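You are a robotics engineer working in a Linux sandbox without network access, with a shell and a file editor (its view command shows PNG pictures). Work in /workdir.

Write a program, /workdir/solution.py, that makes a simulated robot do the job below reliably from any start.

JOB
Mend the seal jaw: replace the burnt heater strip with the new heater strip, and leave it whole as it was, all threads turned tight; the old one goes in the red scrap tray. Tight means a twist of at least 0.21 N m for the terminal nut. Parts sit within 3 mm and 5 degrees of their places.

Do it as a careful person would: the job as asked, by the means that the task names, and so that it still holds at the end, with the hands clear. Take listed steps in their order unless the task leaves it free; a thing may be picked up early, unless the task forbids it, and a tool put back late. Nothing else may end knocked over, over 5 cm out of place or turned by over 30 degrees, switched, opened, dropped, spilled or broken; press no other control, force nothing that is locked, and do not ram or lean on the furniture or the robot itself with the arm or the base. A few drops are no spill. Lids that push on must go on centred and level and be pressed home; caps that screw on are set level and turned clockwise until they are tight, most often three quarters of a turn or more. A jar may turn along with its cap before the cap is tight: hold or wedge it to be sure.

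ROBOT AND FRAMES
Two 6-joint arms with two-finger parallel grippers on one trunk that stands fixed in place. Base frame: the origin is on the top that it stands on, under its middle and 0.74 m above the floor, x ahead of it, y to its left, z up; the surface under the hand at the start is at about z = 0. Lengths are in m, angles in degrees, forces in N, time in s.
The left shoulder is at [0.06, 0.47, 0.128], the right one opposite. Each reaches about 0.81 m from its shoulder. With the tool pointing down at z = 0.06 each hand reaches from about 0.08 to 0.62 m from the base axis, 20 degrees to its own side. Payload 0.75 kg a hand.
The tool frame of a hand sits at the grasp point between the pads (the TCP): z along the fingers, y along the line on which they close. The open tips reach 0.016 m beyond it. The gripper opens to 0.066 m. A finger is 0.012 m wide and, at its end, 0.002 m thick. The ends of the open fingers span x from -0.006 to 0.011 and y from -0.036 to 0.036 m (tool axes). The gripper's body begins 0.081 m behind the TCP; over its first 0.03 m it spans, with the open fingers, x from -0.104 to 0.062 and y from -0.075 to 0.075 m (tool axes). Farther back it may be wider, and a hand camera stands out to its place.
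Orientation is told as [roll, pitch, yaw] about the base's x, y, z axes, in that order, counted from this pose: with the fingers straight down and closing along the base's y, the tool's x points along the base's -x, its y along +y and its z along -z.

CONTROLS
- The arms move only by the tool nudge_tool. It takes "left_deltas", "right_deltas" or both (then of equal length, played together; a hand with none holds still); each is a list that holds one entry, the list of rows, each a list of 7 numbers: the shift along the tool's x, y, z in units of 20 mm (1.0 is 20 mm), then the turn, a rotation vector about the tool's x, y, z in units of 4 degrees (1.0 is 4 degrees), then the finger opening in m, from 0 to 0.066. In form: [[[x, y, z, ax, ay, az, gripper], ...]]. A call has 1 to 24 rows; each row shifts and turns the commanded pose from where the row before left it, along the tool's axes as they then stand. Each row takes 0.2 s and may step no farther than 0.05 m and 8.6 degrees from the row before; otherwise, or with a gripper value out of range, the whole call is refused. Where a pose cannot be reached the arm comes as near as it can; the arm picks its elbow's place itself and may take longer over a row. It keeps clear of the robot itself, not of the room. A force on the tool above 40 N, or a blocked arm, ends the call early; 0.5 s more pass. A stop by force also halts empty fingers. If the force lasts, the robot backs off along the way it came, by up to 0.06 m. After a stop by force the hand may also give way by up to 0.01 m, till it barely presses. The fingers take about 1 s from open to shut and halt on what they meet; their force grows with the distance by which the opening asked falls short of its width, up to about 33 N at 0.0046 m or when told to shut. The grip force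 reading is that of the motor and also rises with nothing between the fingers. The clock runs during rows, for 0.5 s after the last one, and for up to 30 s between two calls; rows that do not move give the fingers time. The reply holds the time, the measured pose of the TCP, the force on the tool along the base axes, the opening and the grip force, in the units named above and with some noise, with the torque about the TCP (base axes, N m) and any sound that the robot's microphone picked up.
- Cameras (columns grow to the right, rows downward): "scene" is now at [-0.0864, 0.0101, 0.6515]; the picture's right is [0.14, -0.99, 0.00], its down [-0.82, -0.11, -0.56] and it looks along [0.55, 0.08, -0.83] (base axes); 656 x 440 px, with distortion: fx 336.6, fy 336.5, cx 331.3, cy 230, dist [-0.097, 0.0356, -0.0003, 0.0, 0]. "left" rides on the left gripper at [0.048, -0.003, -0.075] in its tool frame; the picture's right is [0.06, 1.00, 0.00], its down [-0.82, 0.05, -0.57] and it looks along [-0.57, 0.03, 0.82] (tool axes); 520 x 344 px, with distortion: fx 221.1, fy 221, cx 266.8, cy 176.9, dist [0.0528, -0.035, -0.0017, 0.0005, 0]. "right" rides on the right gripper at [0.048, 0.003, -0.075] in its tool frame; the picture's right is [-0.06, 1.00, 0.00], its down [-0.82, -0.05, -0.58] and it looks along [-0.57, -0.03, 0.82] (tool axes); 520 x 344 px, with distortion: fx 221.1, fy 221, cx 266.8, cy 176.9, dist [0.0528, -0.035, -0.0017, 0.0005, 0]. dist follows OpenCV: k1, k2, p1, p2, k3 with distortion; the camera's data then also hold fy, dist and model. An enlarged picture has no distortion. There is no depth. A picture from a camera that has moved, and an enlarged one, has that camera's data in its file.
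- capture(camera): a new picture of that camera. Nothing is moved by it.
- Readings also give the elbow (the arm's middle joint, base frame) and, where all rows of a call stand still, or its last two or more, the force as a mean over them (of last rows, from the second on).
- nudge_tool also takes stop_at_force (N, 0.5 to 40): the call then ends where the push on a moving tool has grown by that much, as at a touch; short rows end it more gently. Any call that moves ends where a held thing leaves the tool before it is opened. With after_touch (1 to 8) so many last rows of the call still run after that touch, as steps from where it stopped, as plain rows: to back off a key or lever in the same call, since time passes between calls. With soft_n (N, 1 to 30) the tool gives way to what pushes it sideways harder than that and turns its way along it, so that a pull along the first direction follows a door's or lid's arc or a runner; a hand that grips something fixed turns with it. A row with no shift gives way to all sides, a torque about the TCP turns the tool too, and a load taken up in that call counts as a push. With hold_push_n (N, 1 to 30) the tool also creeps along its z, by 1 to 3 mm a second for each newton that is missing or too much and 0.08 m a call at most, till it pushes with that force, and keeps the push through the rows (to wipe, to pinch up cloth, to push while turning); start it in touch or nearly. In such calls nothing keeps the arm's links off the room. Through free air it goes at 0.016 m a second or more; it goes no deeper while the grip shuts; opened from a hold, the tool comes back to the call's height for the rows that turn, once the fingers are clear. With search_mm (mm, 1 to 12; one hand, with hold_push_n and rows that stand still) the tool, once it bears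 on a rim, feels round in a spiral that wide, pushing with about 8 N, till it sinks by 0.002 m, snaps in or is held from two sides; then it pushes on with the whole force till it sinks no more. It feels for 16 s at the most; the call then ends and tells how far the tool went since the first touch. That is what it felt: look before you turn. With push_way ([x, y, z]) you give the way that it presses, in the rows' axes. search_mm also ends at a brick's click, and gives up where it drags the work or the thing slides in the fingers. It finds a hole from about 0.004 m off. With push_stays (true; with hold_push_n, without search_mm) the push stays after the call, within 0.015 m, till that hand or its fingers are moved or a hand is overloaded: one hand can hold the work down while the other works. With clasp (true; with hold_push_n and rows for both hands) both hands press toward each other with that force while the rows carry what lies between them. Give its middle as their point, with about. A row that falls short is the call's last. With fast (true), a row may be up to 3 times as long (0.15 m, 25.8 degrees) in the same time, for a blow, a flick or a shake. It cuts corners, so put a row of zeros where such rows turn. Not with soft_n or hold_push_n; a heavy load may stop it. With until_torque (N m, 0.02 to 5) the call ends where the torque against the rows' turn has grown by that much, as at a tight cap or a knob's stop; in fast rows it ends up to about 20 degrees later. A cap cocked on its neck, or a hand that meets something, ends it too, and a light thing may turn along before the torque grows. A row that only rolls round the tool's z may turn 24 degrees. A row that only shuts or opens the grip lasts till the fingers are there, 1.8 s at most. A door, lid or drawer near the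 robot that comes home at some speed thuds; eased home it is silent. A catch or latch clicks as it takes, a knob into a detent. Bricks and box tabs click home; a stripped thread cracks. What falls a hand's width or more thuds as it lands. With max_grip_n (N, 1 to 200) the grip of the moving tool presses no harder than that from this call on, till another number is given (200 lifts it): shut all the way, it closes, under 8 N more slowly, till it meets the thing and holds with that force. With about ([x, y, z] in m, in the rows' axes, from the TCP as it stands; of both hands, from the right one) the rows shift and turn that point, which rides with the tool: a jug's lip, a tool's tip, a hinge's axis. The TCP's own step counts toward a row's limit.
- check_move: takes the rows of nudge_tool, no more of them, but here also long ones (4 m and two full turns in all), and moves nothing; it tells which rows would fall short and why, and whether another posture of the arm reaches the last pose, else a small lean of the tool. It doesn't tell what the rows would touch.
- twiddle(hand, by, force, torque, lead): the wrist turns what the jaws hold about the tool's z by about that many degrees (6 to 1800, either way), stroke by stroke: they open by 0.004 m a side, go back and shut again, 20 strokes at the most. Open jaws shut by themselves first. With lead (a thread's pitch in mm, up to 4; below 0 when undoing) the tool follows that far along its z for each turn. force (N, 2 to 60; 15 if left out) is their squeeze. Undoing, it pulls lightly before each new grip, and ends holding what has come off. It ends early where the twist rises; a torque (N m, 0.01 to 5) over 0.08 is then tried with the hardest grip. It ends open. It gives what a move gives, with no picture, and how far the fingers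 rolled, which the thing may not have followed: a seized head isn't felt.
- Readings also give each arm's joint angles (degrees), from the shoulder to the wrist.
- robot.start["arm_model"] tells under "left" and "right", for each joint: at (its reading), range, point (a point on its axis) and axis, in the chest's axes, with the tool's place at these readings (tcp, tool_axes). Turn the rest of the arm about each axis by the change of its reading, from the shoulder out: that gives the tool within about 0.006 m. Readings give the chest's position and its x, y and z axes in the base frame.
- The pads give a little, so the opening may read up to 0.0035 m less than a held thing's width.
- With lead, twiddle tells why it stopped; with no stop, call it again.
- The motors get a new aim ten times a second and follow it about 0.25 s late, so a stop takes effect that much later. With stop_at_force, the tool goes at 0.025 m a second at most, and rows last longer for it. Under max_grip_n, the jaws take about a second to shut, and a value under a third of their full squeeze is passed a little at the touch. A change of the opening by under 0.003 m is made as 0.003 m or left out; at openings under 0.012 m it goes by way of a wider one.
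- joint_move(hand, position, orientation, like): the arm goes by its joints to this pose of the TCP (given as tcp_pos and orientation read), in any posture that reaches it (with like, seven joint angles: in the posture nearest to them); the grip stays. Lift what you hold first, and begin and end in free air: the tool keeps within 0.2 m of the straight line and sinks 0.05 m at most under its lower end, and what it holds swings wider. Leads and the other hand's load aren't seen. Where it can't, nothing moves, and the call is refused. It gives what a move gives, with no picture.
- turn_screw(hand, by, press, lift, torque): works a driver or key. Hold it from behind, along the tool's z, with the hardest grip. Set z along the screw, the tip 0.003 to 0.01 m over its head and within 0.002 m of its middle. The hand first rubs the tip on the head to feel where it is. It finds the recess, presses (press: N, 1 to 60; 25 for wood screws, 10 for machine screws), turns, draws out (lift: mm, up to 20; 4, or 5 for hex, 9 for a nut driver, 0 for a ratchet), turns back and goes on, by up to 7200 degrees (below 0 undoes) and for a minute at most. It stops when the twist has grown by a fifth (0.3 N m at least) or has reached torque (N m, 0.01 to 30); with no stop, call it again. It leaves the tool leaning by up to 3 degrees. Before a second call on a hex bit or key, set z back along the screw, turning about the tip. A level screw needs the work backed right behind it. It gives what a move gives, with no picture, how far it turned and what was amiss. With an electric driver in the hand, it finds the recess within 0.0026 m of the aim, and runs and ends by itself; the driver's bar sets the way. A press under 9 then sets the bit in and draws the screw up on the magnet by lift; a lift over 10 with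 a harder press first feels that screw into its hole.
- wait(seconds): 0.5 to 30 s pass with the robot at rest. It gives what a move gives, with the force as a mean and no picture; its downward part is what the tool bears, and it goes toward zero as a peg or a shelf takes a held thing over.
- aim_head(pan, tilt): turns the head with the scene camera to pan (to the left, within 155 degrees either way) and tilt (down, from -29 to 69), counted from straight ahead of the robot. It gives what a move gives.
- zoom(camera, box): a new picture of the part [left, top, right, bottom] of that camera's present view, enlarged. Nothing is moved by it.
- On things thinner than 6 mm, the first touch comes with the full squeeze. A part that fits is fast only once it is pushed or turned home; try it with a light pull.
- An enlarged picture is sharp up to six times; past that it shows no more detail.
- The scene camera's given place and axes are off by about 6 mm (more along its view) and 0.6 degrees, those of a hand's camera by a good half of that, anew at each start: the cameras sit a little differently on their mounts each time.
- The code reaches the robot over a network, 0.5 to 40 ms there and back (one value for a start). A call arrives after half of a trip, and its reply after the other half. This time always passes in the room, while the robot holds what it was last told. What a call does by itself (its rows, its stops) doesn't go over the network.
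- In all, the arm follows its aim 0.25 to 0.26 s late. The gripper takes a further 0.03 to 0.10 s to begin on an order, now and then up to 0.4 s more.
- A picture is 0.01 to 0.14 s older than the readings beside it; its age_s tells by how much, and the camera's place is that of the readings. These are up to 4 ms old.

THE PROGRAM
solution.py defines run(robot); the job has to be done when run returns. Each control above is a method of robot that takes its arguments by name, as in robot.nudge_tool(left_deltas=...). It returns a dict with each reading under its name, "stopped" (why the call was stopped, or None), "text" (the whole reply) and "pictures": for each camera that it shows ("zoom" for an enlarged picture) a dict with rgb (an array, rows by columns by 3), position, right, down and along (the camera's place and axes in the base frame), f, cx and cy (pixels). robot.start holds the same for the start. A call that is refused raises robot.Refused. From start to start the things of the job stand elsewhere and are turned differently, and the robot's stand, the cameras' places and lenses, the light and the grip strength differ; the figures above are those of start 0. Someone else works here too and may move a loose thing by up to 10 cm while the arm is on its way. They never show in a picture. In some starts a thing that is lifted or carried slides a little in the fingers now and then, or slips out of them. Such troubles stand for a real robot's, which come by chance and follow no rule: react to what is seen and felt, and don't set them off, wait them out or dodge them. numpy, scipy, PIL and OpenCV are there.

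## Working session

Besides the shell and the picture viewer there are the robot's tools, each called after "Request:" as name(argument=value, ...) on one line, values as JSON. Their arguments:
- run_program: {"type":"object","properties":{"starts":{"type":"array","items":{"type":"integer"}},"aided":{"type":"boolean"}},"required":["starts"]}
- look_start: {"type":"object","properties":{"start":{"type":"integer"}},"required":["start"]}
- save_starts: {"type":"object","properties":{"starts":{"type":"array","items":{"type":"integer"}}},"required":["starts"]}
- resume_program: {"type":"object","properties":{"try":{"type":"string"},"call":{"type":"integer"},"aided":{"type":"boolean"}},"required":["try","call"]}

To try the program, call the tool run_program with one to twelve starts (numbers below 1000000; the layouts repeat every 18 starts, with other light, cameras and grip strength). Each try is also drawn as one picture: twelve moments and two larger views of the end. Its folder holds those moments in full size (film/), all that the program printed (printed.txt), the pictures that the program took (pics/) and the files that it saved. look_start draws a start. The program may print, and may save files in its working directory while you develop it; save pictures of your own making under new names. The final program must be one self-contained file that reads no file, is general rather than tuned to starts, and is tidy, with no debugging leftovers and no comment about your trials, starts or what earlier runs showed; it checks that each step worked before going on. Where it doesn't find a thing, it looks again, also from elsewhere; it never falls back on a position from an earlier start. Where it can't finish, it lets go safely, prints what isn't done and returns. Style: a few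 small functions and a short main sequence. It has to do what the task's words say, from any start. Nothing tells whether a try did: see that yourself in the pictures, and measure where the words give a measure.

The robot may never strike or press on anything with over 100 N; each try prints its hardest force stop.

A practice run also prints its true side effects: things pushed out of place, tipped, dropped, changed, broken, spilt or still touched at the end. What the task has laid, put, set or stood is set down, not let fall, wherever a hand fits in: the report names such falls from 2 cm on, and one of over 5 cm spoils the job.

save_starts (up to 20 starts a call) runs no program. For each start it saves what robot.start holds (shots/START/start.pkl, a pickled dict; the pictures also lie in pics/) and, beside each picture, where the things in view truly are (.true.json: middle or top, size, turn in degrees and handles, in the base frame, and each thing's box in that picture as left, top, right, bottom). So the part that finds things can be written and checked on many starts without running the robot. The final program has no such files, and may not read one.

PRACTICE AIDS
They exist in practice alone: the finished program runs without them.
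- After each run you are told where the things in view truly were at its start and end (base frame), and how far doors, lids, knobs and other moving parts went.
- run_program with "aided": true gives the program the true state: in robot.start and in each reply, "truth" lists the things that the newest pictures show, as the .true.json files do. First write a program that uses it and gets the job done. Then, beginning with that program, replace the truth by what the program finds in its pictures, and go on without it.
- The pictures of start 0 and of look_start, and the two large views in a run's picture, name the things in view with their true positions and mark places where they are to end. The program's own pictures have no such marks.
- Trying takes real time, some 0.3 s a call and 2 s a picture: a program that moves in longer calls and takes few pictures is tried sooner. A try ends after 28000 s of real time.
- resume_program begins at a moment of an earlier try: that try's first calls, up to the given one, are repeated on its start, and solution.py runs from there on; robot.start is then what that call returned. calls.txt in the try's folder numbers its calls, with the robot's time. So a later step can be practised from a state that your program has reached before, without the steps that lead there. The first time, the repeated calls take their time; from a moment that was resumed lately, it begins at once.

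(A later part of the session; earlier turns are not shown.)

```bash
cd /workdir; cat dev/job.py
```

```text
# ---------------------------------------------------------------- the things on the bench

STUD, TIP, CARRY = 100, 74, 88
PITCH, TURNS, STROKE, TIGHT = 1.0, 6, 165, 0.36
TABLE, YAWS = ground(350, 550, 0, 5) + (300, 0, 0), range(-90, 90, 5)


class Thing:
    """A thing with its believed place, None while that is unknown; a part also has a seat and a way to be held."""

    def __init__(self, name, shape, width=0, hold=0, seat=(0, 0, 0), seated=True):
        self.name, self.shape, self.width, self.hold, self.seat = name, shape, width, hold, pose(seat)
        self.round, self.seated, self.place = seat[1] != 0, seated, None
        self.rim, self.opening = 10 if shape is COVER else TIP - seat[2], min(width + 16, 66)
        self.undone, self.fast, self.taken, self.lost = 0, False, False, False
        half, _, height = edge_points(shape).max(0)
        self.on_side = pose((-height / 2, 0, half), (0, 90, 0))

    @property
    def tipped(self):
        return self.place is not None and self.place[2, 2] < 0.5

    def turn(self, by):
        self.undone, self.place = self.undone + by, raised(self.place, by * PITCH / 360)


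class Bench:
    def __init__(self, robot):
        self.robot, self.arms = robot, [Arm(robot, side) for side in ("left", "right")]
        self.jaw, self.tray = Thing("jaw", BASE), Thing("scrap tray", TRAY, seated=False)
        self.burnt = Thing("burnt strip", BURNT, 14, 16, (0, 0, 36))
        self.new = Thing("new strip", STRIP, 14, 16, (0, 0, 36), seated=False)
        self.stack = [Thing("cover", COVER, 19.4, 28, (0, 0, 36)), Thing("frame", FRAME, 44, 17, (0, 0, 46))]
        for name, shape, width, z in (("bush", BUSH, 17.6, 54), ("nut", NUT, 29.7, 66)):
            self.stack += [Thing(f"{end} {name}", shape, width, 18, (0, y, z)) for end, y in (("right", -STUD), ("left", STUD))]
        self.things = [self.jaw, self.tray, self.burnt, self.new] + self.stack
        self.clutter, self.head = np.zeros(TABLE.shape[:2], np.uint8), pose()

    def shapes(self, *but):
        for arm in self.arms:
            if arm.load and not arm.load.seated:
                arm.load.place = arm.tool @ arm.held
        return [(t.shape, t.place) for t in self.things if t.place is not None and t not in but]

    def seat(self, part):
        return raised(self.jaw.place @ part.seat, part.undone * PITCH / 360)

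    def on_jaw(self, place):
        return place is None or (abs((inv(self.jaw.place) @ place)[:3, 3]) < (32, 130, TIP + 3)).all()


# ---------------------------------------------------------------- choosing grips and places

def hand_pose(at, yaw):
    return pose(at, (0, 0, yaw)) @ DOWN


def grips(arm, part):
    """Hand poses in the part's frame that close across its middle, the most upright first."""
    leans = [(0, b) for b in range(8 if part.round else 1)] + [(a, 0) for a in (4, 8, 12, 16, 20, -6, -12)]
    leans += [(0, 8.5), (0, 10)] if part.round else [(20, 1.5), (20, 3), (20, 5)]
    return [pose((0, 0, part.hold - 16 + np.hypot(a, b) / 12), (-a * arm.sign, b, 0)) @ hand_pose((0, 0, 16), -90 * arm.sign)
            for a, b in leans]


def facing(arm, part, place):
    """The same place of a symmetric part, counted so that the hand's camera is on the arm's own side."""
    yaw = yaw_of(place)
    wanted = 0 if part.round else (yaw - 30 * arm.sign + 90) % 180 - 90 + 30 * arm.sign
    return place @ pose(turn=(0, 0, wanted - yaw))


def wrists(arm, part, grip, place):
    """Where the wrist is while the part lies at that place, and while it is carried over it."""
    low = carry(facing(arm, part, place) @ grip, WRIST)
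    return np.array([low, low + (0, 0, CARRY - place[2, 3])])


def choose_grip(bench, part, *places):
    """The arm and the most upright grip that serve all these places, with a margin if possible; or None."""
    ways = []
    for arm in bench.arms:
        for k, grip in enumerate(grips(arm, part)):
            room = min(arm.room(wrists(arm, part, grip, T)).min() for T in places)
            ways += [(k - min(room, 4 if part.round else 8) / 3 - (room + arm.sign * part.seat[1, 3]) / 1000, arm, grip)] * int(room > 0)
    return min(ways, key=lambda way: way[0])[1:] if ways else None


def way_to(bench, part, place):
    way = choose_grip(bench, part, place)
    if not way:
        raise Trouble(f"the {part.name} or its goal is out of reach")
    return way


def clearance(bench, part, arm, grip):
    """How far other things stay from the hand and its open fingers at a part on the table."""
    x, y, z = carry(inv(facing(arm, part, part.place) @ grip), points_of(bench.shapes(part))).T
    up = 16 - z
    tips = np.max([abs(x - 4) - 5 - 0.3 * up, abs(y) - part.opening / 2 - 1.5 - 0.43 * up, -up], axis=0)
    body = np.max([abs(x + 12) - 92, abs(y) - 75, 95 - up], axis=0)
    return np.inf if bench.on_jaw(part.place) else min(tips.min(), body.min())


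def odd_grip(bench, part):
    """An arm and a grip, turned or off the middle if need be, for a part that lies far off or close to others."""
    ways = []
    for arm, step in product(bench.arms, range(-4, 5)):
        for k, grip in enumerate(grips(arm, part)):
            grip = (pose(turn=(0, 0, 15 * step)) if part.round else pose((0, 15 * step, 0))) @ grip
            room = min(arm.room(wrists(arm, part, grip, part.place)).min(), 8)
            if room > 0:
                ways.append((k + 2 * abs(step) - room / 3 - 4 * min(clearance(bench, part, arm, grip), 4), arm, grip))
    return min(ways, key=lambda way: way[0])[1:] if ways else None


def stamp(image, shape, place, origin=TABLE[0, 0], margin=0):
    """Marks a thing's footprint on a map of the table."""
    cells = (carry(place, edge_points(shape)) - origin)[:, 1::-1] / 5
    footprint = cv2.convexHull(cells.round().astype(np.int32))
    cv2.polylines(image, [footprint], True, 1, 1 + 2 * margin // 5)
    return cv2.fillConvexPoly(image, footprint, 1)


def free_spot(bench, part, *ways):
    """A free place on the table, near the part's seat, that these arms reach well; long parts get first choice."""
    taken, spots = bench.clutter | (abs(TABLE - (345, 0, 0)) > (300, 545, 1)).any(-1), []
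    before = (FRAME, COVER) if part.round else (FRAME,) if part.shape is COVER else ()
    for thing in bench.things:
        if thing is bench.jaw or thing is not part and not bench.on_jaw(thing.place):
            stamp(taken, thing.shape, thing.place, margin=0 if thing.width else 10)
        elif thing.shape in before and not thing.taken:
            stamp(taken, thing.shape, free_spot(bench, thing, way_to(bench, thing, thing.place)))
    apart = 5 * cv2.distanceTransform(1 - taken, cv2.DIST_L2, 5)
    wish = carry(bench.jaw.place, (0, 2 * part.seat[1, 3], 0))
    for yaw in (0,) if part.round else (0, -30, 30, -60, 60, 90):
        turn = pose(turn=(0, 0, yaw))
        free = cv2.erode(apart, stamp(np.zeros((53, 53), np.uint8), part.shape, turn, (-130, -130, 0)))
        room = np.min([arm.room(TABLE[:, :, None] + wrists(arm, part, grip, turn)).min(-1) for arm, grip in ways], axis=0)
        cost = norm(TABLE - wish, axis=-1) + abs(yaw) - 5 * np.minimum(room, 100) - 30 * np.minimum(free, 30)
        cost[(free < 12) | (room < 8)] = np.inf
        spots.append((cost.min(), pose(TABLE.reshape(-1, 3)[cost.argmin()]) @ turn))
    cost, spot = min(spots, key=lambda pair: pair[0])
    if np.isinf(cost):
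        raise Trouble(f"there is no room to lay down the {part.name}")
    return spot


# ---------------------------------------------------------------- getting about

def safe_height(arm):
    """The height of the grasp point at which the fingers and what they hold pass over the jaw."""
    if not arm.load:
        return CARRY + 28
    return CARRY + arm.tool[2, 3] - carry(arm.tool @ arm.held, edge_points(arm.load.shape))[:, 2].min()


def travel(arm, goal):
    """Up to a safe height, over, and down to the goal; the hand goes sideways near the robot, not far ahead."""
    top = max(safe_height(arm), min(arm.tool[2, 3], goal[2, 3]))
    first, last = (raised(T, max(top - T[2, 3], 0)) for T in (arm.tool, goal))
    far, ahead = max(first, last, key=lambda T: T[0, 3]), abs(gap(first, last)[0])
    corners = [shifted(far, (-k * ahead, 0, 0)) for k in (0.8, 0.4) if abs(gap(first, last)[:2]).min() > 60]
    corners = [T for T in corners if arm.room(carry(T, WRIST)) > 10]
    arm.move(*[first][:int(top > arm.tool[2, 3] + 3)], *corners[:1], *[last][:int(top > goal[2, 3] + 3)], goal)


def withdraw(arm):
    aside = hand_pose((250, 360 * arm.sign, 250), 0)
    if norm(gap(arm.tool, aside)) > 40:
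        travel(arm, aside)


def hover(bench, arm, goal, opening):
    """Brings one open hand to the goal, with the other one out of its way."""
    withdraw(bench.arms[arm is bench.arms[0]])
    arm.grip = opening
    travel(arm, goal)


# ---------------------------------------------------------------- looking with the head

def overview(bench, pan):
    """A picture of the head's camera, with both arms out of the way and all but the free table blanked out."""
    for arm in bench.arms:
        withdraw(arm)
    bench.robot.aim_head(pan=pan, tilt=58)
    view = View(bench.robot.capture(camera="scene")["pictures"]["scene"])
    view.told = view.told @ bench.head
    points, free = carry(inv(view.told), TABLE[bench.clutter == 0]), np.zeros(view.rgb.shape[:2], np.uint8)
    free[tuple(view.pixels(points[view.shows(points)]).astype(int).T[::-1])] = 1
    view.tones[cv2.dilate(free, np.ones((7, 7))) == 0] = np.nan
    return view


def confirm(bench, view, sought, others, guess, depth, sides=()):
    """Fits things near a guessed place to the head's picture, enlarged; returns the share found and their place.

    Where they fit badly, the tipped things in sides are tried as well.
    """
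    placed = [(shape, guess @ T) for shape, T in sought]
    points = points_of(placed)
    if view.shows(points).mean() < 0.7 or len(outline(view, placed, others)[0]) < 0.5 * len(outline(view, placed, [])[0]):
        return 0, None
    at = view.pixels(points)
    margin = 22 + 0.25 * np.ptp(at, axis=0).max()
    frame = np.clip([at.min(0) - margin, at.max(0) + margin], 0, view.rgb.shape[1::-1]).astype(int).ravel().tolist()
    close = View(bench.robot.zoom(camera="scene", box=frame)["pictures"]["zoom"])
    ray = np.r_[unit(inv(guess)[:3, 3]), 0, 0, 0]
    doubt = spread(5, 5, 0.3, 0.5, 0.5, 2.5) + depth ** 2 * np.outer(ray, ray)
    x, share, left = fit([close], placed, others, guess, doubt)
    DEBUG(None, "scene", [close], [placed, others], guess, x, share, left)
    best = share, flat(view.told @ guess @ pose(x[:3], x[3:]))
    for shape, side in sides if share < SURE else ():
        x, found, _ = fit([close], [(shape, guess @ side)], others, guess, doubt + spread(0, 0, 0, 0, 0, len(sides)))
        if found - 0.05 > best[0]:
            best = found - 0.05, flat(view.told @ guess @ pose(x[:3], x[3:])) @ side
    return best


def hunt(bench, view, sought, others, yaws, depth, hints=(), sides=()):
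    """How clearly, and where on the table, the head's picture shows the sought things."""
    best = 0, None
    for guess in [*hints, *scan(view, sought, others, inv(view.told) @ pose((280, 0, 0)), 480, yaws)[:6]]:
        if best[0] < SURE:
            best = max(best, confirm(bench, view, sought, others, guess, depth, sides), key=lambda pair: pair[0])
    return best


def find_jaw(bench):
    """Finds the jaw, and from its apparent size how far off the head's camera is along its view."""
    parts = [t for t in bench.things if t.seated]
    for pan in (0, 30, -30):
        view = overview(bench, pan)
        share, place = hunt(bench, view, [(t.shape, t.seat) for t in parts], [], YAWS, 15)
        if share > SEEN:
            back = -place[2, 3] / view.told[2, 2]
            bench.head, bench.jaw.place = pose((0, 0, back)), shifted(place, back * view.told[:3, 2])
            note("jaw", back, bench.jaw.place[:3, 3], yaw_of(place))
            for part in parts:
                part.place = bench.seat(part)
            return
    raise Trouble("the jaw is not to be seen")


def in_tray(bench, view, thing, sought):
    """Poses in the scrap tray at which a thing that has been carried may have fallen, in the camera's axes."""
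    bed = inv(view.told) @ raised(bench.tray.place, 4)
    if thing.round:
        return scan(view, sought, [], bed, 125, (0,))[:4]
    return [bed @ pose((x, 0, 0)) for x in (0, -15, 15, -30, 30) if thing is bench.burnt]


def spot(bench, view, thing):
    """Looks for a loose thing where it was, then everywhere; tells whether it was found.

    A part that may have fallen on the jaw has to be seen beyond doubt as long as the jaw has not been searched.
    """
    eye, sought = inv(view.told), [(BUSH_FROM_AFAR if thing.shape is BUSH else thing.shape, pose())]
    others = [(shape, eye @ T) for shape, T in bench.shapes(thing)]
    if thing.place is not None and confirm(bench, view, sought, others, eye @ thing.place, 3)[0] > SEEN:
        return True
    hints = in_tray(bench, view, thing, sought) if thing.taken else ()
    sides = [(thing.shape, pose(turn=(0, 0, a)) @ thing.on_side) for a in range(0, 360 * thing.taken, 30 if thing.round else 180)]
    share, place = hunt(bench, view, sought, others, (0,) if thing.round else YAWS, 3, hints, sides)
    note("spot", thing.name, round(share, 2), None if place is None else (place[:3, 3], yaw_of(place), place[2, 2]))
    found = share > (SURE if thing.taken and not thing.lost else SEEN)
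    if found:
        thing.place = raised(place, -points_of([(thing.shape, place)])[:, 2].min())
    return found


def survey(bench):
    """Finds all loose things anew, turning the head where one is missing."""
    if bench.jaw.place is None:
        find_jaw(bench)
    missing = [t for t in bench.things if not t.seated]
    for pan in (0, 30, -30):
        view = overview(bench, pan)
        missing = [thing for thing in missing if not spot(bench, view, thing)]
        if pan == 0:
            ahead = view
        if not missing:
            break
    for thing in missing:
        if thing.place is None and not thing.taken:
            raise Trouble(f"the {thing.name} is not to be seen")
    if not bench.clutter.any():
        map_clutter(bench, ahead)


def map_clutter(bench, view):
    """Marks, with a margin, where the picture shows something else than the bare table or the known things."""
    eye = inv(view.told)
    points = carry(eye, TABLE)
    image = top_view(view, points, [(shape, eye @ T) for shape, T in bench.shapes()])
    image = np.nan_to_num(image - np.nanmedian(image, axis=(0, 1)))
    odd = (image[..., 0] < -0.8) | (norm(image[..., 1:], axis=-1) > 0.09)
    odd |= ~view.shows(points.reshape(-1, 3)).reshape(odd.shape)
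    odd = cv2.erode(cv2.dilate(odd.astype(np.uint8), np.ones((3, 3))), np.ones((7, 7)))
    bench.clutter = cv2.dilate(odd, cv2.getStructuringElement(cv2.MORPH_ELLIPSE, (13, 13)))


# ---------------------------------------------------------------- looking with a hand
< truncated lines 305-454 >
...E)
    for _ in range(360 * (TURNS + 2) // STROKE):
        if not stroke(arm, nut, -1, until_torque=0.15):
            goal = nut.place @ inv(arm.held)
            torque = tighten(arm, nut, goal)
            if torque > 0.8 * TIGHT:
                nut.fast = nut.undone < 300
                print(f"{nut.name}: {torque:.2f} N m")
                return
            arm.send([nut.width + 12])
            arm.settle(goal @ pose(turn=(0, 0, STROKE)))
    raise Trouble(f"the {nut.name} does not get tight")


# ---------------------------------------------------------------- taking and setting down

def approach(bench, arm, part, grip):
    """Brings the open fingers round the part, looking at it on the way; at a strip they go down till they touch."""
    part.place, thin = facing(arm, part, part.place), part.hold == 16
    hover(bench, arm, raised(part.place @ grip, 45), part.opening)
    for height, slack in ((16, 7), (3 * thin, 1)):
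        if not (see_on_jaw(bench, arm, part) if bench.on_jaw(part.place) else see_loose(bench, arm, part, slack)):
            arm.doubt = arm.doubt + DOUBT * (0.5 if part.seated else 0.1)
            part.place = part.place if part.seated else None
            raise Trouble(f"the {part.name} is not where it was")
        arm.grip = part.opening - np.clip(4 - 2 * clearance(bench, part, arm, grip), 0, 10)
        arm.move(raised(part.place @ grip, height))
    arm.settle(raised(part.place @ grip, height))
    for push in (3, 5, 7) if thin else ():
        arm.move(raised(part.place @ grip, -1.5), free=False, push=push)
        note("touch", arm.reply[arm.side + "_ft_force"], gap(part.place @ grip, arm.tool))
        arm.send([arm.aim(arm.q)] * 2)
        note("  eased", gap(part.place @ grip, arm.tool))
        if gap(part.place @ grip, arm.tool)[2] < 2.2:
            break


def ends(arm):
    """The heights of the held part's two ends."""
    return carry(arm.tool @ arm.held, [(0, -STUD, 0), (0, STUD, 0)])[:, 2]


def draw_off(bench, arm):
    """Raises a long part along the studs in short steps, keeping it level and easing toward an end that drags."""
    held, hole = arm.held, pose((0, STUD * np.sign(-np.diff(ends(arm))[0]), 5))
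    start, ease, pull = flat(arm.tool @ held @ hole) @ inv(hole), 0, 2
    for _ in range(14):
        pivot = turn_of(inv(held) @ arm.held)[0]
        goal = start @ pose((0, ease, min(ends(arm).max(), CARRY) + 6 - start[2, 3]), (-pivot, 0, 0))
        short = arm.move(goal @ inv(held), step=4, free=False, push=-pull)[2]
        see_held(bench, arm)
        note("   draw", ends(arm), round(pivot, 1), ease, gap(goal @ inv(held), arm.tool), pull)
        if ends(arm).min() > TIP + 1:
            return
        ease = np.clip(ease - 1.2 * np.clip(np.fix(np.diff(ends(arm))[0] / 4.5), -1, 1), -3, 3)
        pull = np.clip(pull + 0.25 * short, 1, 6)


def lift(bench, arm):
    """Lifts the gripped part to a safe height; lets go of it if it is stuck."""
    part = arm.load
    if not part.round and part.shape is not COVER and bench.on_jaw(arm.tool @ arm.held):
        draw_off(bench, arm)
    miss = arm.move(raised(arm.tool, max(min(safe_height(arm) - arm.tool[2, 3], 90), 1)), step=12, free=False)
    note("lift", miss, arm.opening)
    if miss[2] > 12 or ends(arm).min() < TIP - 4 * part.round:
        release(arm, None)
        raise Trouble(f"the {part.name} is stuck")


def take(bench, arm, part, grip):
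    """Grips the part, frees it from the jaw if it is there, and lifts it."""
    approach(bench, arm, part, grip)
    arm.load, part.fast, part.taken, part.lost = part, False, True, False
    arm.held = pose((inv(arm.tool) @ part.place @ grip)[:3, 3] * (1, 0, 1)) @ inv(grip)
    if part.seated and part.shape is NUT:
        unscrew(arm, part)
    else:
        part.seated = False
        t0 = arm.tool
        arm.send([0], max_grip_n=200)
        note("shut", part.name, arm.opening, arm.held[:3, 3], gap(t0, arm.tool)[:3])
    lift(bench, arm)


def rake(bench, part):
    """Draws a part that lies too near the robot away from it with the fingertips."""
    arm = bench.arms[int(part.place[1, 3] < 0)]
    place = facing(arm, part, flat(raised(part.place, -part.place[2, 3])))
    edge, lack = edge_points(part.shape)[:, 0].min(), 12 - arm.room(place[:3, 3] + (0, 0, 216))
    for lean in range(8, 41, 4):
        behind, ahead = (pose((edge + x, 0, 0), (0, a, 0)) @ hand_pose((0, 0, 16), 0) for x, a in ((-22, lean), (lack, 8)))
        if arm.room(carry(place @ behind, WRIST)) > 10 and min(clearance(bench, part, arm, T) for T in (behind, ahead)) > 5:
            hover(bench, arm, raised(place @ behind, 30), 12 if part.round else 66)
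            arm.move(place @ behind, place @ ahead, raised(place @ ahead, 40), step=8, free=False)
            note("raked", lean, lack, truth(part.name.split()[-1]))
            return


def topple(bench, part):
    """Tips a part that lies on its side over onto its underside, wiping up its upper face with a finger's pad."""
    middle, top = part.place @ inv(part.on_side), 2 * part.on_side[2, 3]
    wrist = middle[:3, 3] + (0, 0, 230)
    arm = max(bench.arms, key=lambda arm: arm.room(wrist))
    if arm.room(wrist) < 25:
        return rake(bench, part)
    yaw = (yaw_of(middle) - 30 * arm.sign + 90) % 180 - 90 - 60 * arm.sign
    hover(bench, arm, hand_pose(middle[:3, 3] + (0, 0, top + 45), yaw), 66)
    views, others, ways = arm.pictures(*marks(part, part.place)), bench.shapes(part), []
    for T in (middle @ pose(turn=(0, 0, a)) @ part.on_side for a in (0, 180)):
        share = arm.match(views, [(part.shape, T)], others, T, spread(3, 7, 7, 5, 1.5, 1.5))[1]
        ways.append((share + 0.003 * min(norm(points_of(others) - carry(T, (0, 0, -top / 2)), axis=1).min(), 15), T))
    part.place = max(ways, key=lambda way: way[0])[1]
    if see_loose(bench, arm, part, 7):
        middle, arm.grip, face = part.place @ inv(part.on_side), part.opening, -part.on_side[0, 3]
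        path = [(face + 5, top + 10), (face + 5, 0.3 * top), (face, 0.4 * top), (face - 0.4 * top, 0.9 * top), (-top / 2, top)]
        path = [hand_pose(carry(middle, (x - part.opening / 2, 0, z + 16)), yaw) for x, z in path]
        arm.move(*path[:2])
        arm.settle(path[1])
        arm.move(*path[2:], raised(path[-1], 40), step=3, free=False)
        note("toppled", truth(part.name.split()[-1]))
    else:
        stamp(bench.clutter, part.shape, part.place, margin=10)
    part.place = None


def bring_near(bench, part, target):
    """The arm and grip that take the part to the target; where there are none, it is first laid elsewhere."""
    if part.tipped:
        topple(bench, part)
        raise Trouble(f"the {part.name} lay on its side")
    way = choose_grip(bench, part, part.place, target)
    if way and clearance(bench, part, *way) > 2:
        return way
    first, way = odd_grip(bench, part), way_to(bench, part, target)
    if not first:
        rake(bench, part)
        raise Trouble(f"the {part.name} lay out of reach")
    note("hand over", part.name, first[0].side, first[1][:3, 3], turn_of(first[1] @ DOWN), clearance(bench, part, *first))
    place = free_spot(bench, part, first, way)
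    take(bench, first[0], part, first[1])
    lay_down(bench, first[0], place)
    return way


def fetch(bench, part, target):
    """Takes the part with an arm that can bring it to the target; returns that arm."""
    if part.place is None:
        search_jaw(bench, part)
    arm, grip = bring_near(bench, part, target)
    note("fetch", part.name, arm.side, turn_of(grip @ DOWN))
    take(bench, arm, part, grip)
    return arm


def release(arm, place):
    """Opens the fingers and rises clear of the part."""
    part, arm.load = arm.load, None
    part.place = place
    arm.send([part.opening])
    arm.move(raised(arm.tool, 36))


def lay_down(bench, arm, place=None):
    """Sets the held part down at a place, or else on a free spot."""
    part = arm.load
    place = facing(arm, part, free_spot(bench, part, (arm, inv(arm.held))) if place is None else place)
    travel(arm, raised(place @ inv(arm.held), 25))
    see_held(bench, arm)
    miss = arm.move(raised(place @ inv(arm.held), -1.5), step=8, free=False, push=1.5)
    note("down", part.name, place[:3, 3], yaw_of(place), miss, arm.opening, arm.reply[arm.side + "_ft_force"])
    if miss[2] < -6.5:
        stamp(bench.clutter, part.shape, place)
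        raise Trouble(f"something lies where the {part.name} was to go")
    release(arm, place)
    if not see_loose(bench, arm, part, 2):
        raise Trouble(f"the {part.name} is not seen where it was laid")


def feel_down(arm, goal):
    """Lowers the held part to a hand pose; where it rests on a rim, pushes, then lets the robot feel for the hole."""
    if arm.move(raised(goal, -1.5), step=3, free=False)[2] < -3:
        note("   straight", gap(goal, arm.tool))
        arm.move(goal, free=False, push=3)
    note("   feel", gap(goal, arm.tool))
    if arm.tool[2, 3] - goal[2, 3] > 1.5 and arm.load.shape is not COVER:
        if arm.send([arm.sent], hold_push_n=6, search_mm=5):
            arm.regain()
        note("   search", gap(goal, arm.tool))
    return arm.tool[2, 3] - goal[2, 3] < 1.5


def line_up(bench, arm):
    """Brings the held part over its seat and looks at both; returns the seat as the hand faces it."""
    part = arm.load
    seat = facing(arm, part, bench.seat(part))
    arm.error, arm.doubt = arm.lessons.get(part.seat[1, 3], (arm.error, arm.doubt))
    travel(arm, raised(seat @ inv(arm.held), CARRY - seat[2, 3]))
    if part.shape is NUT and arm.sign > 0:
        arm.send(rolled(arm.sent, STROKE))
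        seat = seat @ pose(turn=(0, 0, STROKE))
    if not see_held(bench, arm):
        raise Trouble(f"the {part.name} is not seen in the fingers")
    if part.shape is COVER:
        arm.move(raised(seat @ inv(arm.held), part.rim + 8))
    if not see_jaw(bench, arm, part) and part.seat[1, 3] not in arm.lessons:
        raise Trouble("the jaw is not seen")
    note("held", arm.held[:3, 3], turn_of(arm.held @ DOWN))
    return seat


def lower(bench, arm, seat):
    """Lowers the held part past the rim and then home; tells whether it went there and stayed level."""
    part, goal = arm.load, seat @ inv(arm.held)
    arm.settle(raised(goal, part.rim + 4), 0.6)
    note("above", gap(raised(goal, part.rim + 4), arm.tool))
    for height in (part.rim - 5, 1):
        if not feel_down(arm, raised(goal, height)):
            return False
        if not part.round and see_held(bench, arm) and np.ptp(ends(arm)) > 6:
            note("   hung", ends(arm))
            return False
    return True


def fit_on(bench, arm):
    """Puts the held part on its seat and checks it there."""
    part, seat = arm.load, line_up(bench, arm)
    if part.shape is NUT:
        screw_on(arm, part, seat @ inv(arm.held))
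        return release(arm, part.place)
    for again in (True, True, False):
        if lower(bench, arm, seat):
            break
        lift(bench, arm)
        if not again:
            bench.stack[0].fast &= part.shape is not FRAME
            raise Trouble(f"the {part.name} does not go down on its seat")
        seat = line_up(bench, arm)
    release(arm, seat)
    part.seated = part.shape is not COVER
    if not see_on_jaw(bench, arm, part):
        part.seated, part.place = False, None
        raise Trouble(f"the {part.name} is not seen on its seat")
    note("seated", gap(seat, part.place))
    part.seated, part.fast = True, (abs(gap(seat, part.place)[:2]) < (0.9, 1.2)).all()


# ---------------------------------------------------------------- the steps of the job

def prepare(bench):
    for arm in bench.arms:
        arm.regain()
        withdraw(arm)
        for lower in (0, 60, 50):
            arm.move(raised(arm.tool, -lower))
            if arm.calibrate():
                break


def lay_ready(bench, part):
    if part.place is not None:
        bring_near(bench, part, bench.seat(part))


def take_off(bench, part):
    if bench.on_jaw(part.place):
        lay_down(bench, fetch(bench, part, bench.seat(part)))


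def scrap(bench, part):
    bed = raised(bench.tray.place, 4)
    if part.place is None or (abs(carry(inv(bed) @ part.place, edge_points(part.shape))).max(0) > (51, 136, 14)).any():
        arm = fetch(bench, part, bed)
        travel(arm, raised(facing(arm, part, bed) @ inv(arm.held), 70))
        if not see_loose(bench, arm, bench.tray, 7):
            raise Trouble("the scrap tray is not where it was")
        lay_down(bench, arm, raised(bench.tray.place, 4))


def look_over(bench):
    survey(bench)
    scrap(bench, bench.burnt)


def put_on(bench, part):
    if part.shape is FRAME and not bench.stack[0].fast and not bench.on_jaw(part.place):
        put_on(bench, bench.stack[0])
    for _ in range(3):
        if not part.fast:
            fit_on(bench, fetch(bench, part, bench.seat(part)))
    if part.shape is NUT and not part.fast:
        raise Trouble(f"the {part.name} binds before it is down")


def put_away(bench, arm):
    """Lays the held part on a free spot; if that fails, lowers it until it rests and lets go."""
    for _ in range(3):
        with suppress(Trouble):
            lift(bench, arm)
            lay_down(bench, arm)
        if not arm.load:
            return
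    for _ in range(30):
        if arm.move(raised(arm.tool, -5), free=False)[2] < -4:
            break
    release(arm, None)


def clear_hands(bench):
    """Lays down whatever is held, and takes the open hands out of the way."""
    for arm in bench.arms:
        if arm.load and arm.load.seated:
            release(arm, arm.load.place)
        elif arm.load:
            put_away(bench, arm)
        if arm.grip < 1:
            arm.send([min(arm.opening + 16, 66)])
        withdraw(arm)


def persist(bench, step, *part):
    """Does a step; after a mishap it clears the hands, looks round and tries again."""
    for attempt in range(7):
        try:
            if attempt:
                clear_hands(bench)
                survey(bench)
            step(bench, *part)
            checkpoint(bench, step.__name__ + " " + "".join(p.name for p in part))
            return True
        except (Trouble, bench.robot.Refused) as trouble:
            note("TROUBLE", SPY.calls, trouble)
            print(f"Mishap: {trouble}.")
    return False


def steps(bench):
    """What is to be done, in order: words, step and the part it concerns."""
    return [("check the hands' cameras", prepare), ("find the things", survey),
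            ("bring the new strip within reach", lay_ready, bench.new),
            *[(f"take off the {bench.stack[k].name}", take_off, bench.stack[k]) for k in (5, 3, 4, 2, 1, 0)],
            ("put the burnt strip in the scrap tray", scrap, bench.burnt),
            *[(f"put on the {part.name}", put_on, part) for part in [bench.new] + bench.stack],
            ("check that the burnt strip is still in the tray", look_over)]
```

```bash
cd /workdir; sed -n 300,460p dev/job.py; cat dev/main.py
```

```text
    odd = cv2.erode(cv2.dilate(odd.astype(np.uint8), np.ones((3, 3))), np.ones((7, 7)))
    bench.clutter = cv2.dilate(odd, cv2.getStructuringElement(cv2.MORPH_ELLIPSE, (13, 13)))


# ---------------------------------------------------------------- looking with a hand

def marks(thing, place):
    """The points of a thing that tell most about its place."""
    return carry(place, [(0, y, 8) for y in ((0,) if thing.round else (-90, 0, 90))])


def see_jaw(bench, arm, part, views=None):
    """Corrects the arm's errors by a look at the jaw round the part's seat; an empty hand remembers them."""
    seat, fixed = bench.seat(part), [t for t in bench.things if t.seated]
    views = views or arm.pictures(*marks(part, seat))
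    seen = arm.sight(views, [(t.shape, t.place) for t in fixed], bench.shapes(*fixed), seat[:3, 3]) is not None
    if seen and not arm.load:
        arm.lessons[part.seat[1, 3]] = arm.error, arm.doubt
    return seen


def see_loose(bench, arm, thing, slack):
    """Looks at a thing that lies within slack (mm) of its believed place, and corrects that place."""
    loose = spread(slack, slack, 0.3, 1.5, 1.5, slack if thing.tipped else 0.01 if thing.round else slack / 3)
    views = arm.pictures(*marks(thing, thing.place))
    least = SEEN if thing is bench.tray else CLEAR
    motion = arm.sight(views, [(thing.shape, thing.place)], bench.shapes(thing), thing.place[:3, 3], loose, least)
    if motion is not None:
        thing.place = shifted(thing.place, gap(thing.place, motion @ thing.place) * (1, 1, 0, 0, 0, 1))
    return motion is not None


def see_held(bench, arm):
    """Corrects the held part's pose in the hand by a look at it; pads that lean may have rolled it along."""
    part, roll = arm.load, np.degrees(abs(arm.held[1, 2]))
    views, others = arm.pictures(*marks(part, arm.tool @ arm.held)), bench.shapes(part)
    snug = spread(0.2 + 0.1 * roll, 1, 1, *((0.5, 0.2 + roll, 0.01) if part.round else (1, 0.2 + roll, 0.4)))
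    near, far = (arm.match(views, [(part.shape, part.place)], others, part.place, doubt)
                 for doubt in (snug, snug + spread(0, 4, 3, 5, 0, 0)))
    x, share, _ = far if far[1] > near[1] + 0.04 else near
    if share > SEEN:
        arm.held = arm.held @ pose(x[:3], x[3:] * (1, 0, 1))
    return share > SEEN


def see_on_jaw(bench, arm, part):
    """Looks at the jaw and, if the part on it is not known to be seated, measures where it lies."""
    if part.seated:
        return see_jaw(bench, arm, part)
    views = arm.pictures(*marks(part, part.place))
    see_jaw(bench, arm, part, views)
    doubt = spread(1, 1.5, 0.3, 0.1, 0.1, 0.01 if part.round else 0.5)
    x, share, _ = arm.match(views, [(part.shape, part.place)], bench.shapes(part), part.place, doubt)
    part.place = part.place @ pose(x[:3], x[3:])
    return share > SEEN and norm(x) < 4


def search_jaw(bench, part):
    """Looks with a hand whether a lost part lies on the jaw: on its seat, or with one end or both hung up."""
    arm, grip = way_to(bench, part, bench.seat(part))
    seat = facing(arm, part, bench.seat(part))
    hover(bench, arm, raised(seat @ grip, TIP + 30 - seat[2, 3]), 66)
    part.place = raised(seat, part.rim / 2)
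    views = arm.pictures(*marks(part, part.place))
    see_jaw(bench, arm, part, views)
    part.place, tilt, share = None, np.degrees(part.rim / (2 * STUD)), SEEN
    for up, end in [(0, 0), (1, 0)] + [(0.5, -1), (0.5, 1)] * (not part.round):
        rest = seat @ pose((0, 0, up * part.rim), (end * tilt, 0, 0))
        x, found, _ = arm.match(views, [(part.shape, rest)], bench.shapes(part), rest, spread(4, 3, 3, 2, 2, 2))
        if found > share:
            share, part.place = found + (0.03 if up else 0.1), rest @ pose(x[:3], x[3:])
    part.lost = part.place is None
    if part.lost:
        raise Trouble(f"the {part.name} is lost")
    note("found on jaw", gap(seat, part.place))
    if norm(gap(seat, part.place)[:4]) < 2.5 and part.shape is not COVER:
        part.seated, part.place = True, seat


# ---------------------------------------------------------------- the nuts

def holds(arm):
    """Pulls lightly; tells whether the nut in the fingers is on its thread."""
    before = arm.tool
    if arm.move(raised(before, 11), free=False)[2] < 6:
        note("pull free", gap(before, arm.tool))
        return False
    note("pull", gap(before, arm.tool))
    arm.move(before, free=False)
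    note("back", gap(before, arm.tool))
    return True


def stroke(arm, nut, way, **options):
    """Grips the nut afresh and turns it one stroke (way 1 undoes); tells whether the stroke ran to its end."""
    back = rolled(raised(arm.sent, way * PITCH * STROKE / 360), -way * STROKE)
    if not arm.send([nut.width + 12] + back + [0], max_grip_n=200 if way > 0 else 18):
        raise Trouble(f"the hand cannot turn round the {nut.name}")
    start = arm.tool
    whole = arm.send(back[-3::-1], **options)
    nut.turn(gap(start, arm.tool)[5])
    arm.held[2, 3] = (inv(arm.tool) @ nut.place)[2, 3]
    note("stroke", round(nut.undone), round(arm.opening, 1), gap(nut.place, arm.tool)[:3], arm.reply[arm.side + "_wrist_torque"][2])
    return whole


def unscrew(arm, nut):
    """Turns the nut off its stud and keeps hold of it."""
    if arm.sign > 0:
        arm.send(rolled(arm.sent, STROKE))
    for _ in range(360 * (TURNS + 3) // STROKE):
        if not stroke(arm, nut, 1):
            break
        if nut.undone > 360 * (TURNS - 0.4) and not holds(arm):
            nut.undone, nut.seated = 360 * TURNS, False
            arm.move(raised(arm.tool, 10), free=False)
            if arm.sign > 0:
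                arm.send(rolled(arm.sent, -STROKE))
            return
    raise Trouble(f"the {nut.name} does not come off")


def twist(arm):
    """Turns the hand a little clockwise and returns the torque against that."""
    arm.send([arm.sent @ pose(turn=(0, 0, 4))] * 3)
    return arm.reply[arm.side + "_wrist_torque"][2]


def tighten(arm, nut, goal):
    """Turns the nut in small steps with the hardest grip; returns the greatest torque beyond the wrist's friction."""
    arm.send([nut.width + 12])
    arm.settle(goal)
    friction, most = max(twist(arm), 0.03), 0
    arm.send([0], max_grip_n=200)
    for _ in range(20):
        most = max(most, twist(arm) - friction)
        note("twist", friction, arm.reply[arm.side + "_wrist_torque"][2], arm.q[5], arm.opening)
        if most > TIGHT:
            break
    return most


def screw_on(arm, nut, goal):
    """Starts the held nut on its thread, runs it down and tightens it."""
    for _ in range(3):
        arm.settle(raised(goal, 7), 0.6)
        feel_down(arm, goal)
        arm.send(rolled(arm.sent, -STROKE))
        if holds(arm):
            break
        arm.send(rolled(arm.sent, STROKE))
    else:
        raise Trouble(f"the {nut.name} does not take its thread")
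    nut.seated, nut.place = True, goal @ arm.held
    nut.turn(-STROKE)
    for _ in range(360 * (TURNS + 2) // STROKE):
        if not stroke(arm, nut, -1, until_torque=0.15):
            goal = nut.place @ inv(arm.held)
            torque = tighten(arm, nut, goal)
            if torque > 0.8 * TIGHT:
                nut.fast = nut.undone < 300


def run(robot):
    robot = SPY.setup(robot)
    bench = Bench(robot)
    to_do = steps(bench)
    while to_do and persist(bench, *to_do[0][1:]):
        to_do.pop(0)
    persist(bench, clear_hands)
    print("Not done: " + "; ".join(step[0] for step in to_do) if to_do else "The seal jaw is mended.")
    DEBUG_END()
```

```bash
cd /workdir; cat dev/arm.py; cat dev/head.py dev/parts.py
```

```text
# ---------------------------------------------------------------- an arm with its camera

DOWN = pose(turn=(0, 180, 0))
JOINTS, WRIST = [0, 1, 3, 4, 5, 6], (0, 0, -200)
DOUBT = spread(0.8, 0.7, 0.7, 2, 2, 3, 0.5, 0.5, 9, 9, 3, 1.2, 1.2, 0.6)


def rolled(T, by):
    """Hand poses from T on that turn the last joint, counterclockwise as seen from above, and pause."""
    n = int(abs(by) / 23.9) + 1
    return [T @ pose(turn=(0, 0, -by * min(k / n, 1))) for k in range(n + 2)]


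class Trouble(Exception):
    """A step did not work."""


class Arm:
    """Moves in spite of joint friction, and learns from sightings how far its readings are off."""

    def __init__(self, robot, side):
        self.robot, self.side, self.sign = robot, side, 1 if side == "left" else -1
        model, chest = robot.start["arm_model"][side], np.array(robot.start["chest position"])
        self.rest, self.range = np.array(model["at"])[JOINTS], np.array(model["range"])[JOINTS]
        self.axes = unit(np.array(model["axis"])[JOINTS])
        self.points = (np.array(model["point"])[JOINTS] + chest) * 1000
        self.zero = pose((np.array(model["tcp"]) + chest) * 1000)
        self.zero[:3, :3] = Rotation.from_matrix(np.array(model["tool_axes"]).T).as_matrix()
        self.lag = np.array([[-0.12, -2.0, -0.8, 0.0, -0.1, -0.18], [0.12, -0.4, 0.0, 0.28, 0.25, 0.18]])
        self.error, self.doubt, self.offset, self.lessons = np.zeros(14), DOUBT, np.zeros(3), {}
        self.note(robot.start)
        self.sent, self.grip = self.read, 66.0
        self.load, self.held = None, None
        self.lens = View(robot.start["pictures"][side])
        self.mount = inv(self.read) @ self.lens.told

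    def chain(self, q):
        """The tool's pose at these joint angles, its Jacobian, and the weight on shoulder and elbow."""
        T, axes, points = np.eye(4), [], []
        for axis, point, angle in zip(self.axes, self.points, q - self.rest):
            axes.append(T[:3, :3] @ axis)
            points.append(carry(T, point))
            T = T @ pose(point, axis * angle) @ pose(-point)
        T = T @ self.zero
        J = np.c_[np.cross(axes, T[:3, 3] - points) * np.pi / 180, axes].T
        return T, J, J[2, 1:3] / 8

    def true(self, q):
        """The tool's true pose at these readings, and how it depends on the errors.

        The errors are six joint offsets, two sags, a shift of the arm's foot and one of its tool.
        """
        load = self.chain(q)[2]
        T, J, _ = self.chain(q + self.error[:6] + np.r_[0, self.error[6:8] * load, 0, 0, 0])
        T = pose(self.error[8:11]) @ T @ pose(self.error[11:])
        return T, np.c_[J, J[:, 1:3] * load, np.eye(6, 3), np.eye(6, 3) @ T[:3, :3]]

    def solve(self, goal, q, model):
        """The joint angles near q at which the model gives this pose; None if there are none."""
        for _ in range(25):
            T, J = model(q)[:2]
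            step = np.linalg.lstsq(J[:, :6], gap(T, goal), rcond=1e-6)[0]
            q = q + step * min(1, 15 / (abs(step).max() + 1e-9))
            if abs(step).max() < 0.005:
                return q
        return None

    def room(self, wrist):
        """The margin with which the wrist can be at these points: not stretched, folded or swung toward the mast."""
        out = wrist - self.offset - self.points[1]
        swing = out @ (0.975, 0.22 * self.sign, 0)
        return np.min([594 - norm(out, axis=-1), norm(out[..., :2], axis=-1) - 178, swing - 6], axis=0)

    @property
    def tool(self):
        return self.true(self.q)[0]

    def note(self, reply):
        self.reply, self.opening = reply, reply[self.side + "_opening"] * 1000
        turn = Rotation.from_euler("xyz", reply[self.side + "_orientation"], degrees=True)
        self.read = pose(np.array(reply[self.side + "_tcp_pos"]) * 1000, turn.as_rotvec(degrees=True)) @ DOWN
        q = np.array(reply[self.side + "_joint angles"])[JOINTS]
        exact = self.solve(self.read, q, self.chain)
        self.q = q if exact is None else exact

    def send(self, aims, **options):
        """Commands poses and finger openings, one a row; tells whether all rows ran."""
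        for k in range(0, len(aims), 24):
            rows = []
            for aim in aims[k:k + 24]:
                aim, self.grip = (self.sent, aim) if np.isscalar(aim) else (aim, self.grip)
                step, self.sent = inv(self.sent) @ aim, aim
                rows.append(np.r_[step[:3, 3] / 20, turn_of(step) / 4, self.grip / 1000].round(7).tolist())
            self.note(self.robot.nudge_tool(**{self.side + "_deltas": [rows]}, **options))
            stopped = self.reply["stopped"] or "out of reach" in self.reply["text"]
            if stopped:
                DEBUG_STOP(self)
                self.regain()
            if self.load and self.grip == 0 and self.opening < 0.7 * self.load.width:
                part, self.load = self.load, None
                part.place, part.seated = None, False
                raise Trouble(f"the {part.name} is not in the fingers")
            if stopped:
                return False
        return True

    def aim(self, q, way=0.0):
        """The pose to command so that the joints, moving that way (-1 to 1 each), come to rest at q."""
        lag = self.lag * [1, 0.3 + 0.7 * abs(self.chain(q)[2][0]), 1, 1, 1, 1]
        return self.chain(q + lag.mean(0) + way * (lag[1] - lag[0]) / 2)[0]

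    def regain(self):
        """After a move that the robot ended by itself, takes up a known pose, if need be farther from the trunk."""
        for away in (0, 20, 40):
            self.sent = shifted(self.aim(self.q), (away, 0, away))
            angles = Rotation.from_matrix((self.sent @ DOWN)[:3, :3]).as_euler("xyz", degrees=True)
            try:
                return self.note(self.robot.joint_move(hand=self.side, position=(self.sent[:3, 3] / 1000).tolist(),
                                                       orientation=angles.tolist(), like=self.reply[self.side + "_joint angles"]))
            except self.robot.Refused:
                note("regain refused", away)
                self.sent = self.read

    def line(self, start, goal, step, ease):
        """Poses along a straight line, turning the way that keeps the last joint in its range."""
        shift = goal[:3, 3] - start[:3, 3]
        yaw = np.diff([(yaw_of(T) + 60 * self.sign + 180) % 360 for T in (start, goal)])[0]
        lean = gap(pose(turn=(0, 0, yaw)) @ start, goal)[3:]
        n = int(max(norm(shift) / step, (abs(yaw) + norm(lean)) / 6.5)) + 1
        parts = list(np.arange(1, n) / n) + [1 - 0.3 / n] * ease + [1]
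        self.drift(norm(shift) / 100 + abs(yaw) / 90)
        return [shifted(shifted(start, np.r_[shift, 0, 0, yaw] * k), np.r_[0, 0, 0, lean] * k) for k in parts]

    def move(self, *goals, step=30, free=True, push=0):
        """Goes straight through true poses, each joint told to lead by its friction; returns what is missing."""
        q, aims = self.q, []
        bend = np.r_[0, -0.105 * push * self.chain(q)[2], 0, 0, 0]
        for start, goal in zip((self.tool,) + goals, goals):
            first = q
            for via in self.line(start, goal, step, goal is goals[-1]):
                before, q = q, self.solve(via, q, self.true)
                if q is None:
                    raise Trouble("a place is out of reach")
                way = np.tanh((q - before) / (norm(q - before) + 1e-9) * norm(q - first) / 0.06)
                aims.append(self.aim(q + bend, way))
        if not self.send(aims + aims[-1:] + [self.aim(q + bend)]):
            raise Trouble(f"the {self.side} arm was stopped on its way")
        if free:
            short = 0.25 * np.clip(q - self.q, -0.6, 0.6) * (abs(way) > 0.8)
            self.lag = self.lag + short * np.where([way < 0, way > 0], 1, 0.4)
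        return gap(self.tool, goals[-1])

    def drift(self, amount):
        """The errors are less well known after the posture has changed."""
        self.doubt = self.doubt + spread(*[0.2] * 6, *[0] * 5, 0.3, 0.3, 0.1) * amount

    def settle(self, goal, within=0.7):
        for _ in range(4):
            miss = gap(self.tool, goal)
            if norm(miss[:2]) < within and abs(miss[2]) < 1.5 * within and norm(miss[3:]) < within:
                break
            self.move(goal)

    def picture(self, box=None):
        reply = self.robot.zoom(camera=self.side, box=box) if box else self.robot.capture(camera=self.side)
        return View(next(iter(reply["pictures"].values())))

    def pictures(self, *points):
        """The hand camera's whole view, and enlarged ones round those of the points that it shows."""
        views, size = [self.picture()], np.array(self.lens.rgb.shape[1::-1])
        for point in carry(inv(self.tool @ self.mount), points):
            if self.lens.shows(point, 12):
                half = np.clip(45 * self.lens.f[0] / norm(point), 45, 110) * np.array([1.2, 0.8])
                middle = np.clip(self.lens.pixels(point), half, size - half)
                views.append(self.picture(np.r_[middle - half, middle + half].astype(int).tolist()))
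        return views

    def calibrate(self):
        """Finds where the camera sits on the hand from where it sees the fingertips."""
        views = [self.picture(), self.picture([150, 90, 380, 242])]
        hand = inv(self.mount)
        x, share, _ = fit(views, [(fingers(self.opening, "finger"), hand)], [], hand, spread(3, 3, 3, 0.3, 0.3, 0.3))
        note("calibrate", self.side, x, share)
        if share > 0.7:
            self.mount = inv(hand @ pose(x[:3], x[3:]))
        return share > 0.7

    def match(self, views, sought, others, pivot, doubt):
        """Fits things, given in the base frame, to pictures of the hand's camera."""
        to_camera = inv(self.tool @ self.mount)
        others = others + [(fingers(self.opening), self.tool)]
        seen = [[(shape, to_camera @ T) for shape, T in group] for group in (sought, others)]
        x, share, left = fit(views, *seen, to_camera @ pivot, doubt)
        DEBUG(self, "fit", views, seen, to_camera @ pivot, x, share, left)
        return x, share, left

    def sight(self, views, sought, others, near, loose=np.zeros((6, 6)), least=SEEN):
        """Corrects the arm's errors by a look at things whose own place has the doubt loose.

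        Returns the motion that corrects their place, or None if they are not seen there.
        """
        tool, H = self.true(self.q)
        H = np.block([[np.eye(3), np.cross(near - tool[:3, 3], np.eye(3)).T * -np.pi / 180],
                      [np.zeros((3, 3)), np.eye(3)]]) @ -H
        doubt = H @ self.doubt @ H.T + loose + spread(0.2, 0.2, 0.3, 0.3, 0.3, 0.1)
        x, share, left = self.match(views, sought, others, pose(near), doubt)
        if share < least:
            return None
        gain, own = self.doubt @ H.T @ inv(doubt), loose @ inv(doubt) @ x
        self.error = self.error + gain @ x
        self.doubt = self.doubt - gain @ (doubt - left) @ gain.T
        self.offset = carry(self.tool, WRIST) - carry(self.read, WRIST)
        return pose(near + own[:3], own[3:]) @ pose(-near)

"""Replaces the heater strip of the seal jaw.

Things are found by fitting their shapes to the head's and the hands' pictures. The jaw is taken apart onto
free spots of the table, the burnt strip goes into the scrap tray, and the stack is rebuilt on the new strip.
Lengths are in mm and angles in degrees, except where the robot is spoken to.
"""
def fingers(opening, paint="unknown"):
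    tip = [(x, y, 16) for x in (-1, 9) for y in (0, 1.4)] + [(x, y, -30) for x in (-17.7, 18.5) for y in (4.7, 21)]
    root = [(x, y, z) for x, z in ((-20, -22), (22, -22), (-30, -60), (26, -60)) for y in (4, 60)]
    if paint == "unknown":
        tip = [(x + np.sign(x - 4), y + (1 if y in (1.4, 21) else -0.7), z + 1) for x, y, z in tip]
    return [Solid([(x, side * (opening / 2 + y), z) for x, y, z in corners], colour)
            for side in (-1, 1) for corners, colour in ((tip, paint), (root, "unknown"))]


def strip(middle, ends, underside):
    return [box(7, 86, (underside, 3.7), middle)] + [solid for y in (-100, 100) for solid in (
        box(11, (y - 14, y + 14), (0, 10), ends), disc(3.6, (9, 10.02), "hole", y))]


BASE = [box(35, 135, (0, 5.7), "plate"), box(11.9, 157, (0, 6), "plate"),
        box(23, 125, (5.7, 31.6), "body"), box(22, 124, (31.6, 36), "rubber")]
BASE += [solid for y in (-1, 1) for solid in (disc(4.7, (6, 9), "steel", 147 * y), disc(3, (36, 72.6), "steel", 100 * y))]
STRIP, BURNT = strip("mica", "brass", 3), strip("soot", "tarnish", 0)
COVER = [box(17.93, 83.7, (0, 9.8), "cloth"), box(9.9, 83.6, (9.8, 20.7), "cloth"), box(11.2, 82, (9, 9.9), "unknown")]
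FRAME = [box(x, 85, (0, 8), "frame") for x in ((-22, -11), (11, 22))]
FRAME += [solid for y in (-1, 1) for solid in (box(22, (85 * y, 122 * y), (0, 8), "frame"), disc(3.8, (7, 8.02), "shade", 100 * y))]
BUSH = [disc(9, (0, 12), "ceramic"), disc(3.6, (-0.02, 12.02), "hole")]
BUSH_FROM_AFAR = [disc(9, (0, 11.9), "dim"), disc(9, (11.8, 12), "ceramic"), BUSH[1]]
NUT = [disc(8.7, (0, 5), "brass"), disc(15, (5, 15), "brass"), disc(3.3, (14, 15.02), "hole")]
TRAY = [box(53, 138, (0, 4), "tray")] + [box(x, 138, (0, 30), "tray") for x in ((-53, -50), (50, 53))]
TRAY += [box(53, y, (0, 30), "tray") for y in ((-138, -135), (135, 138))]
```

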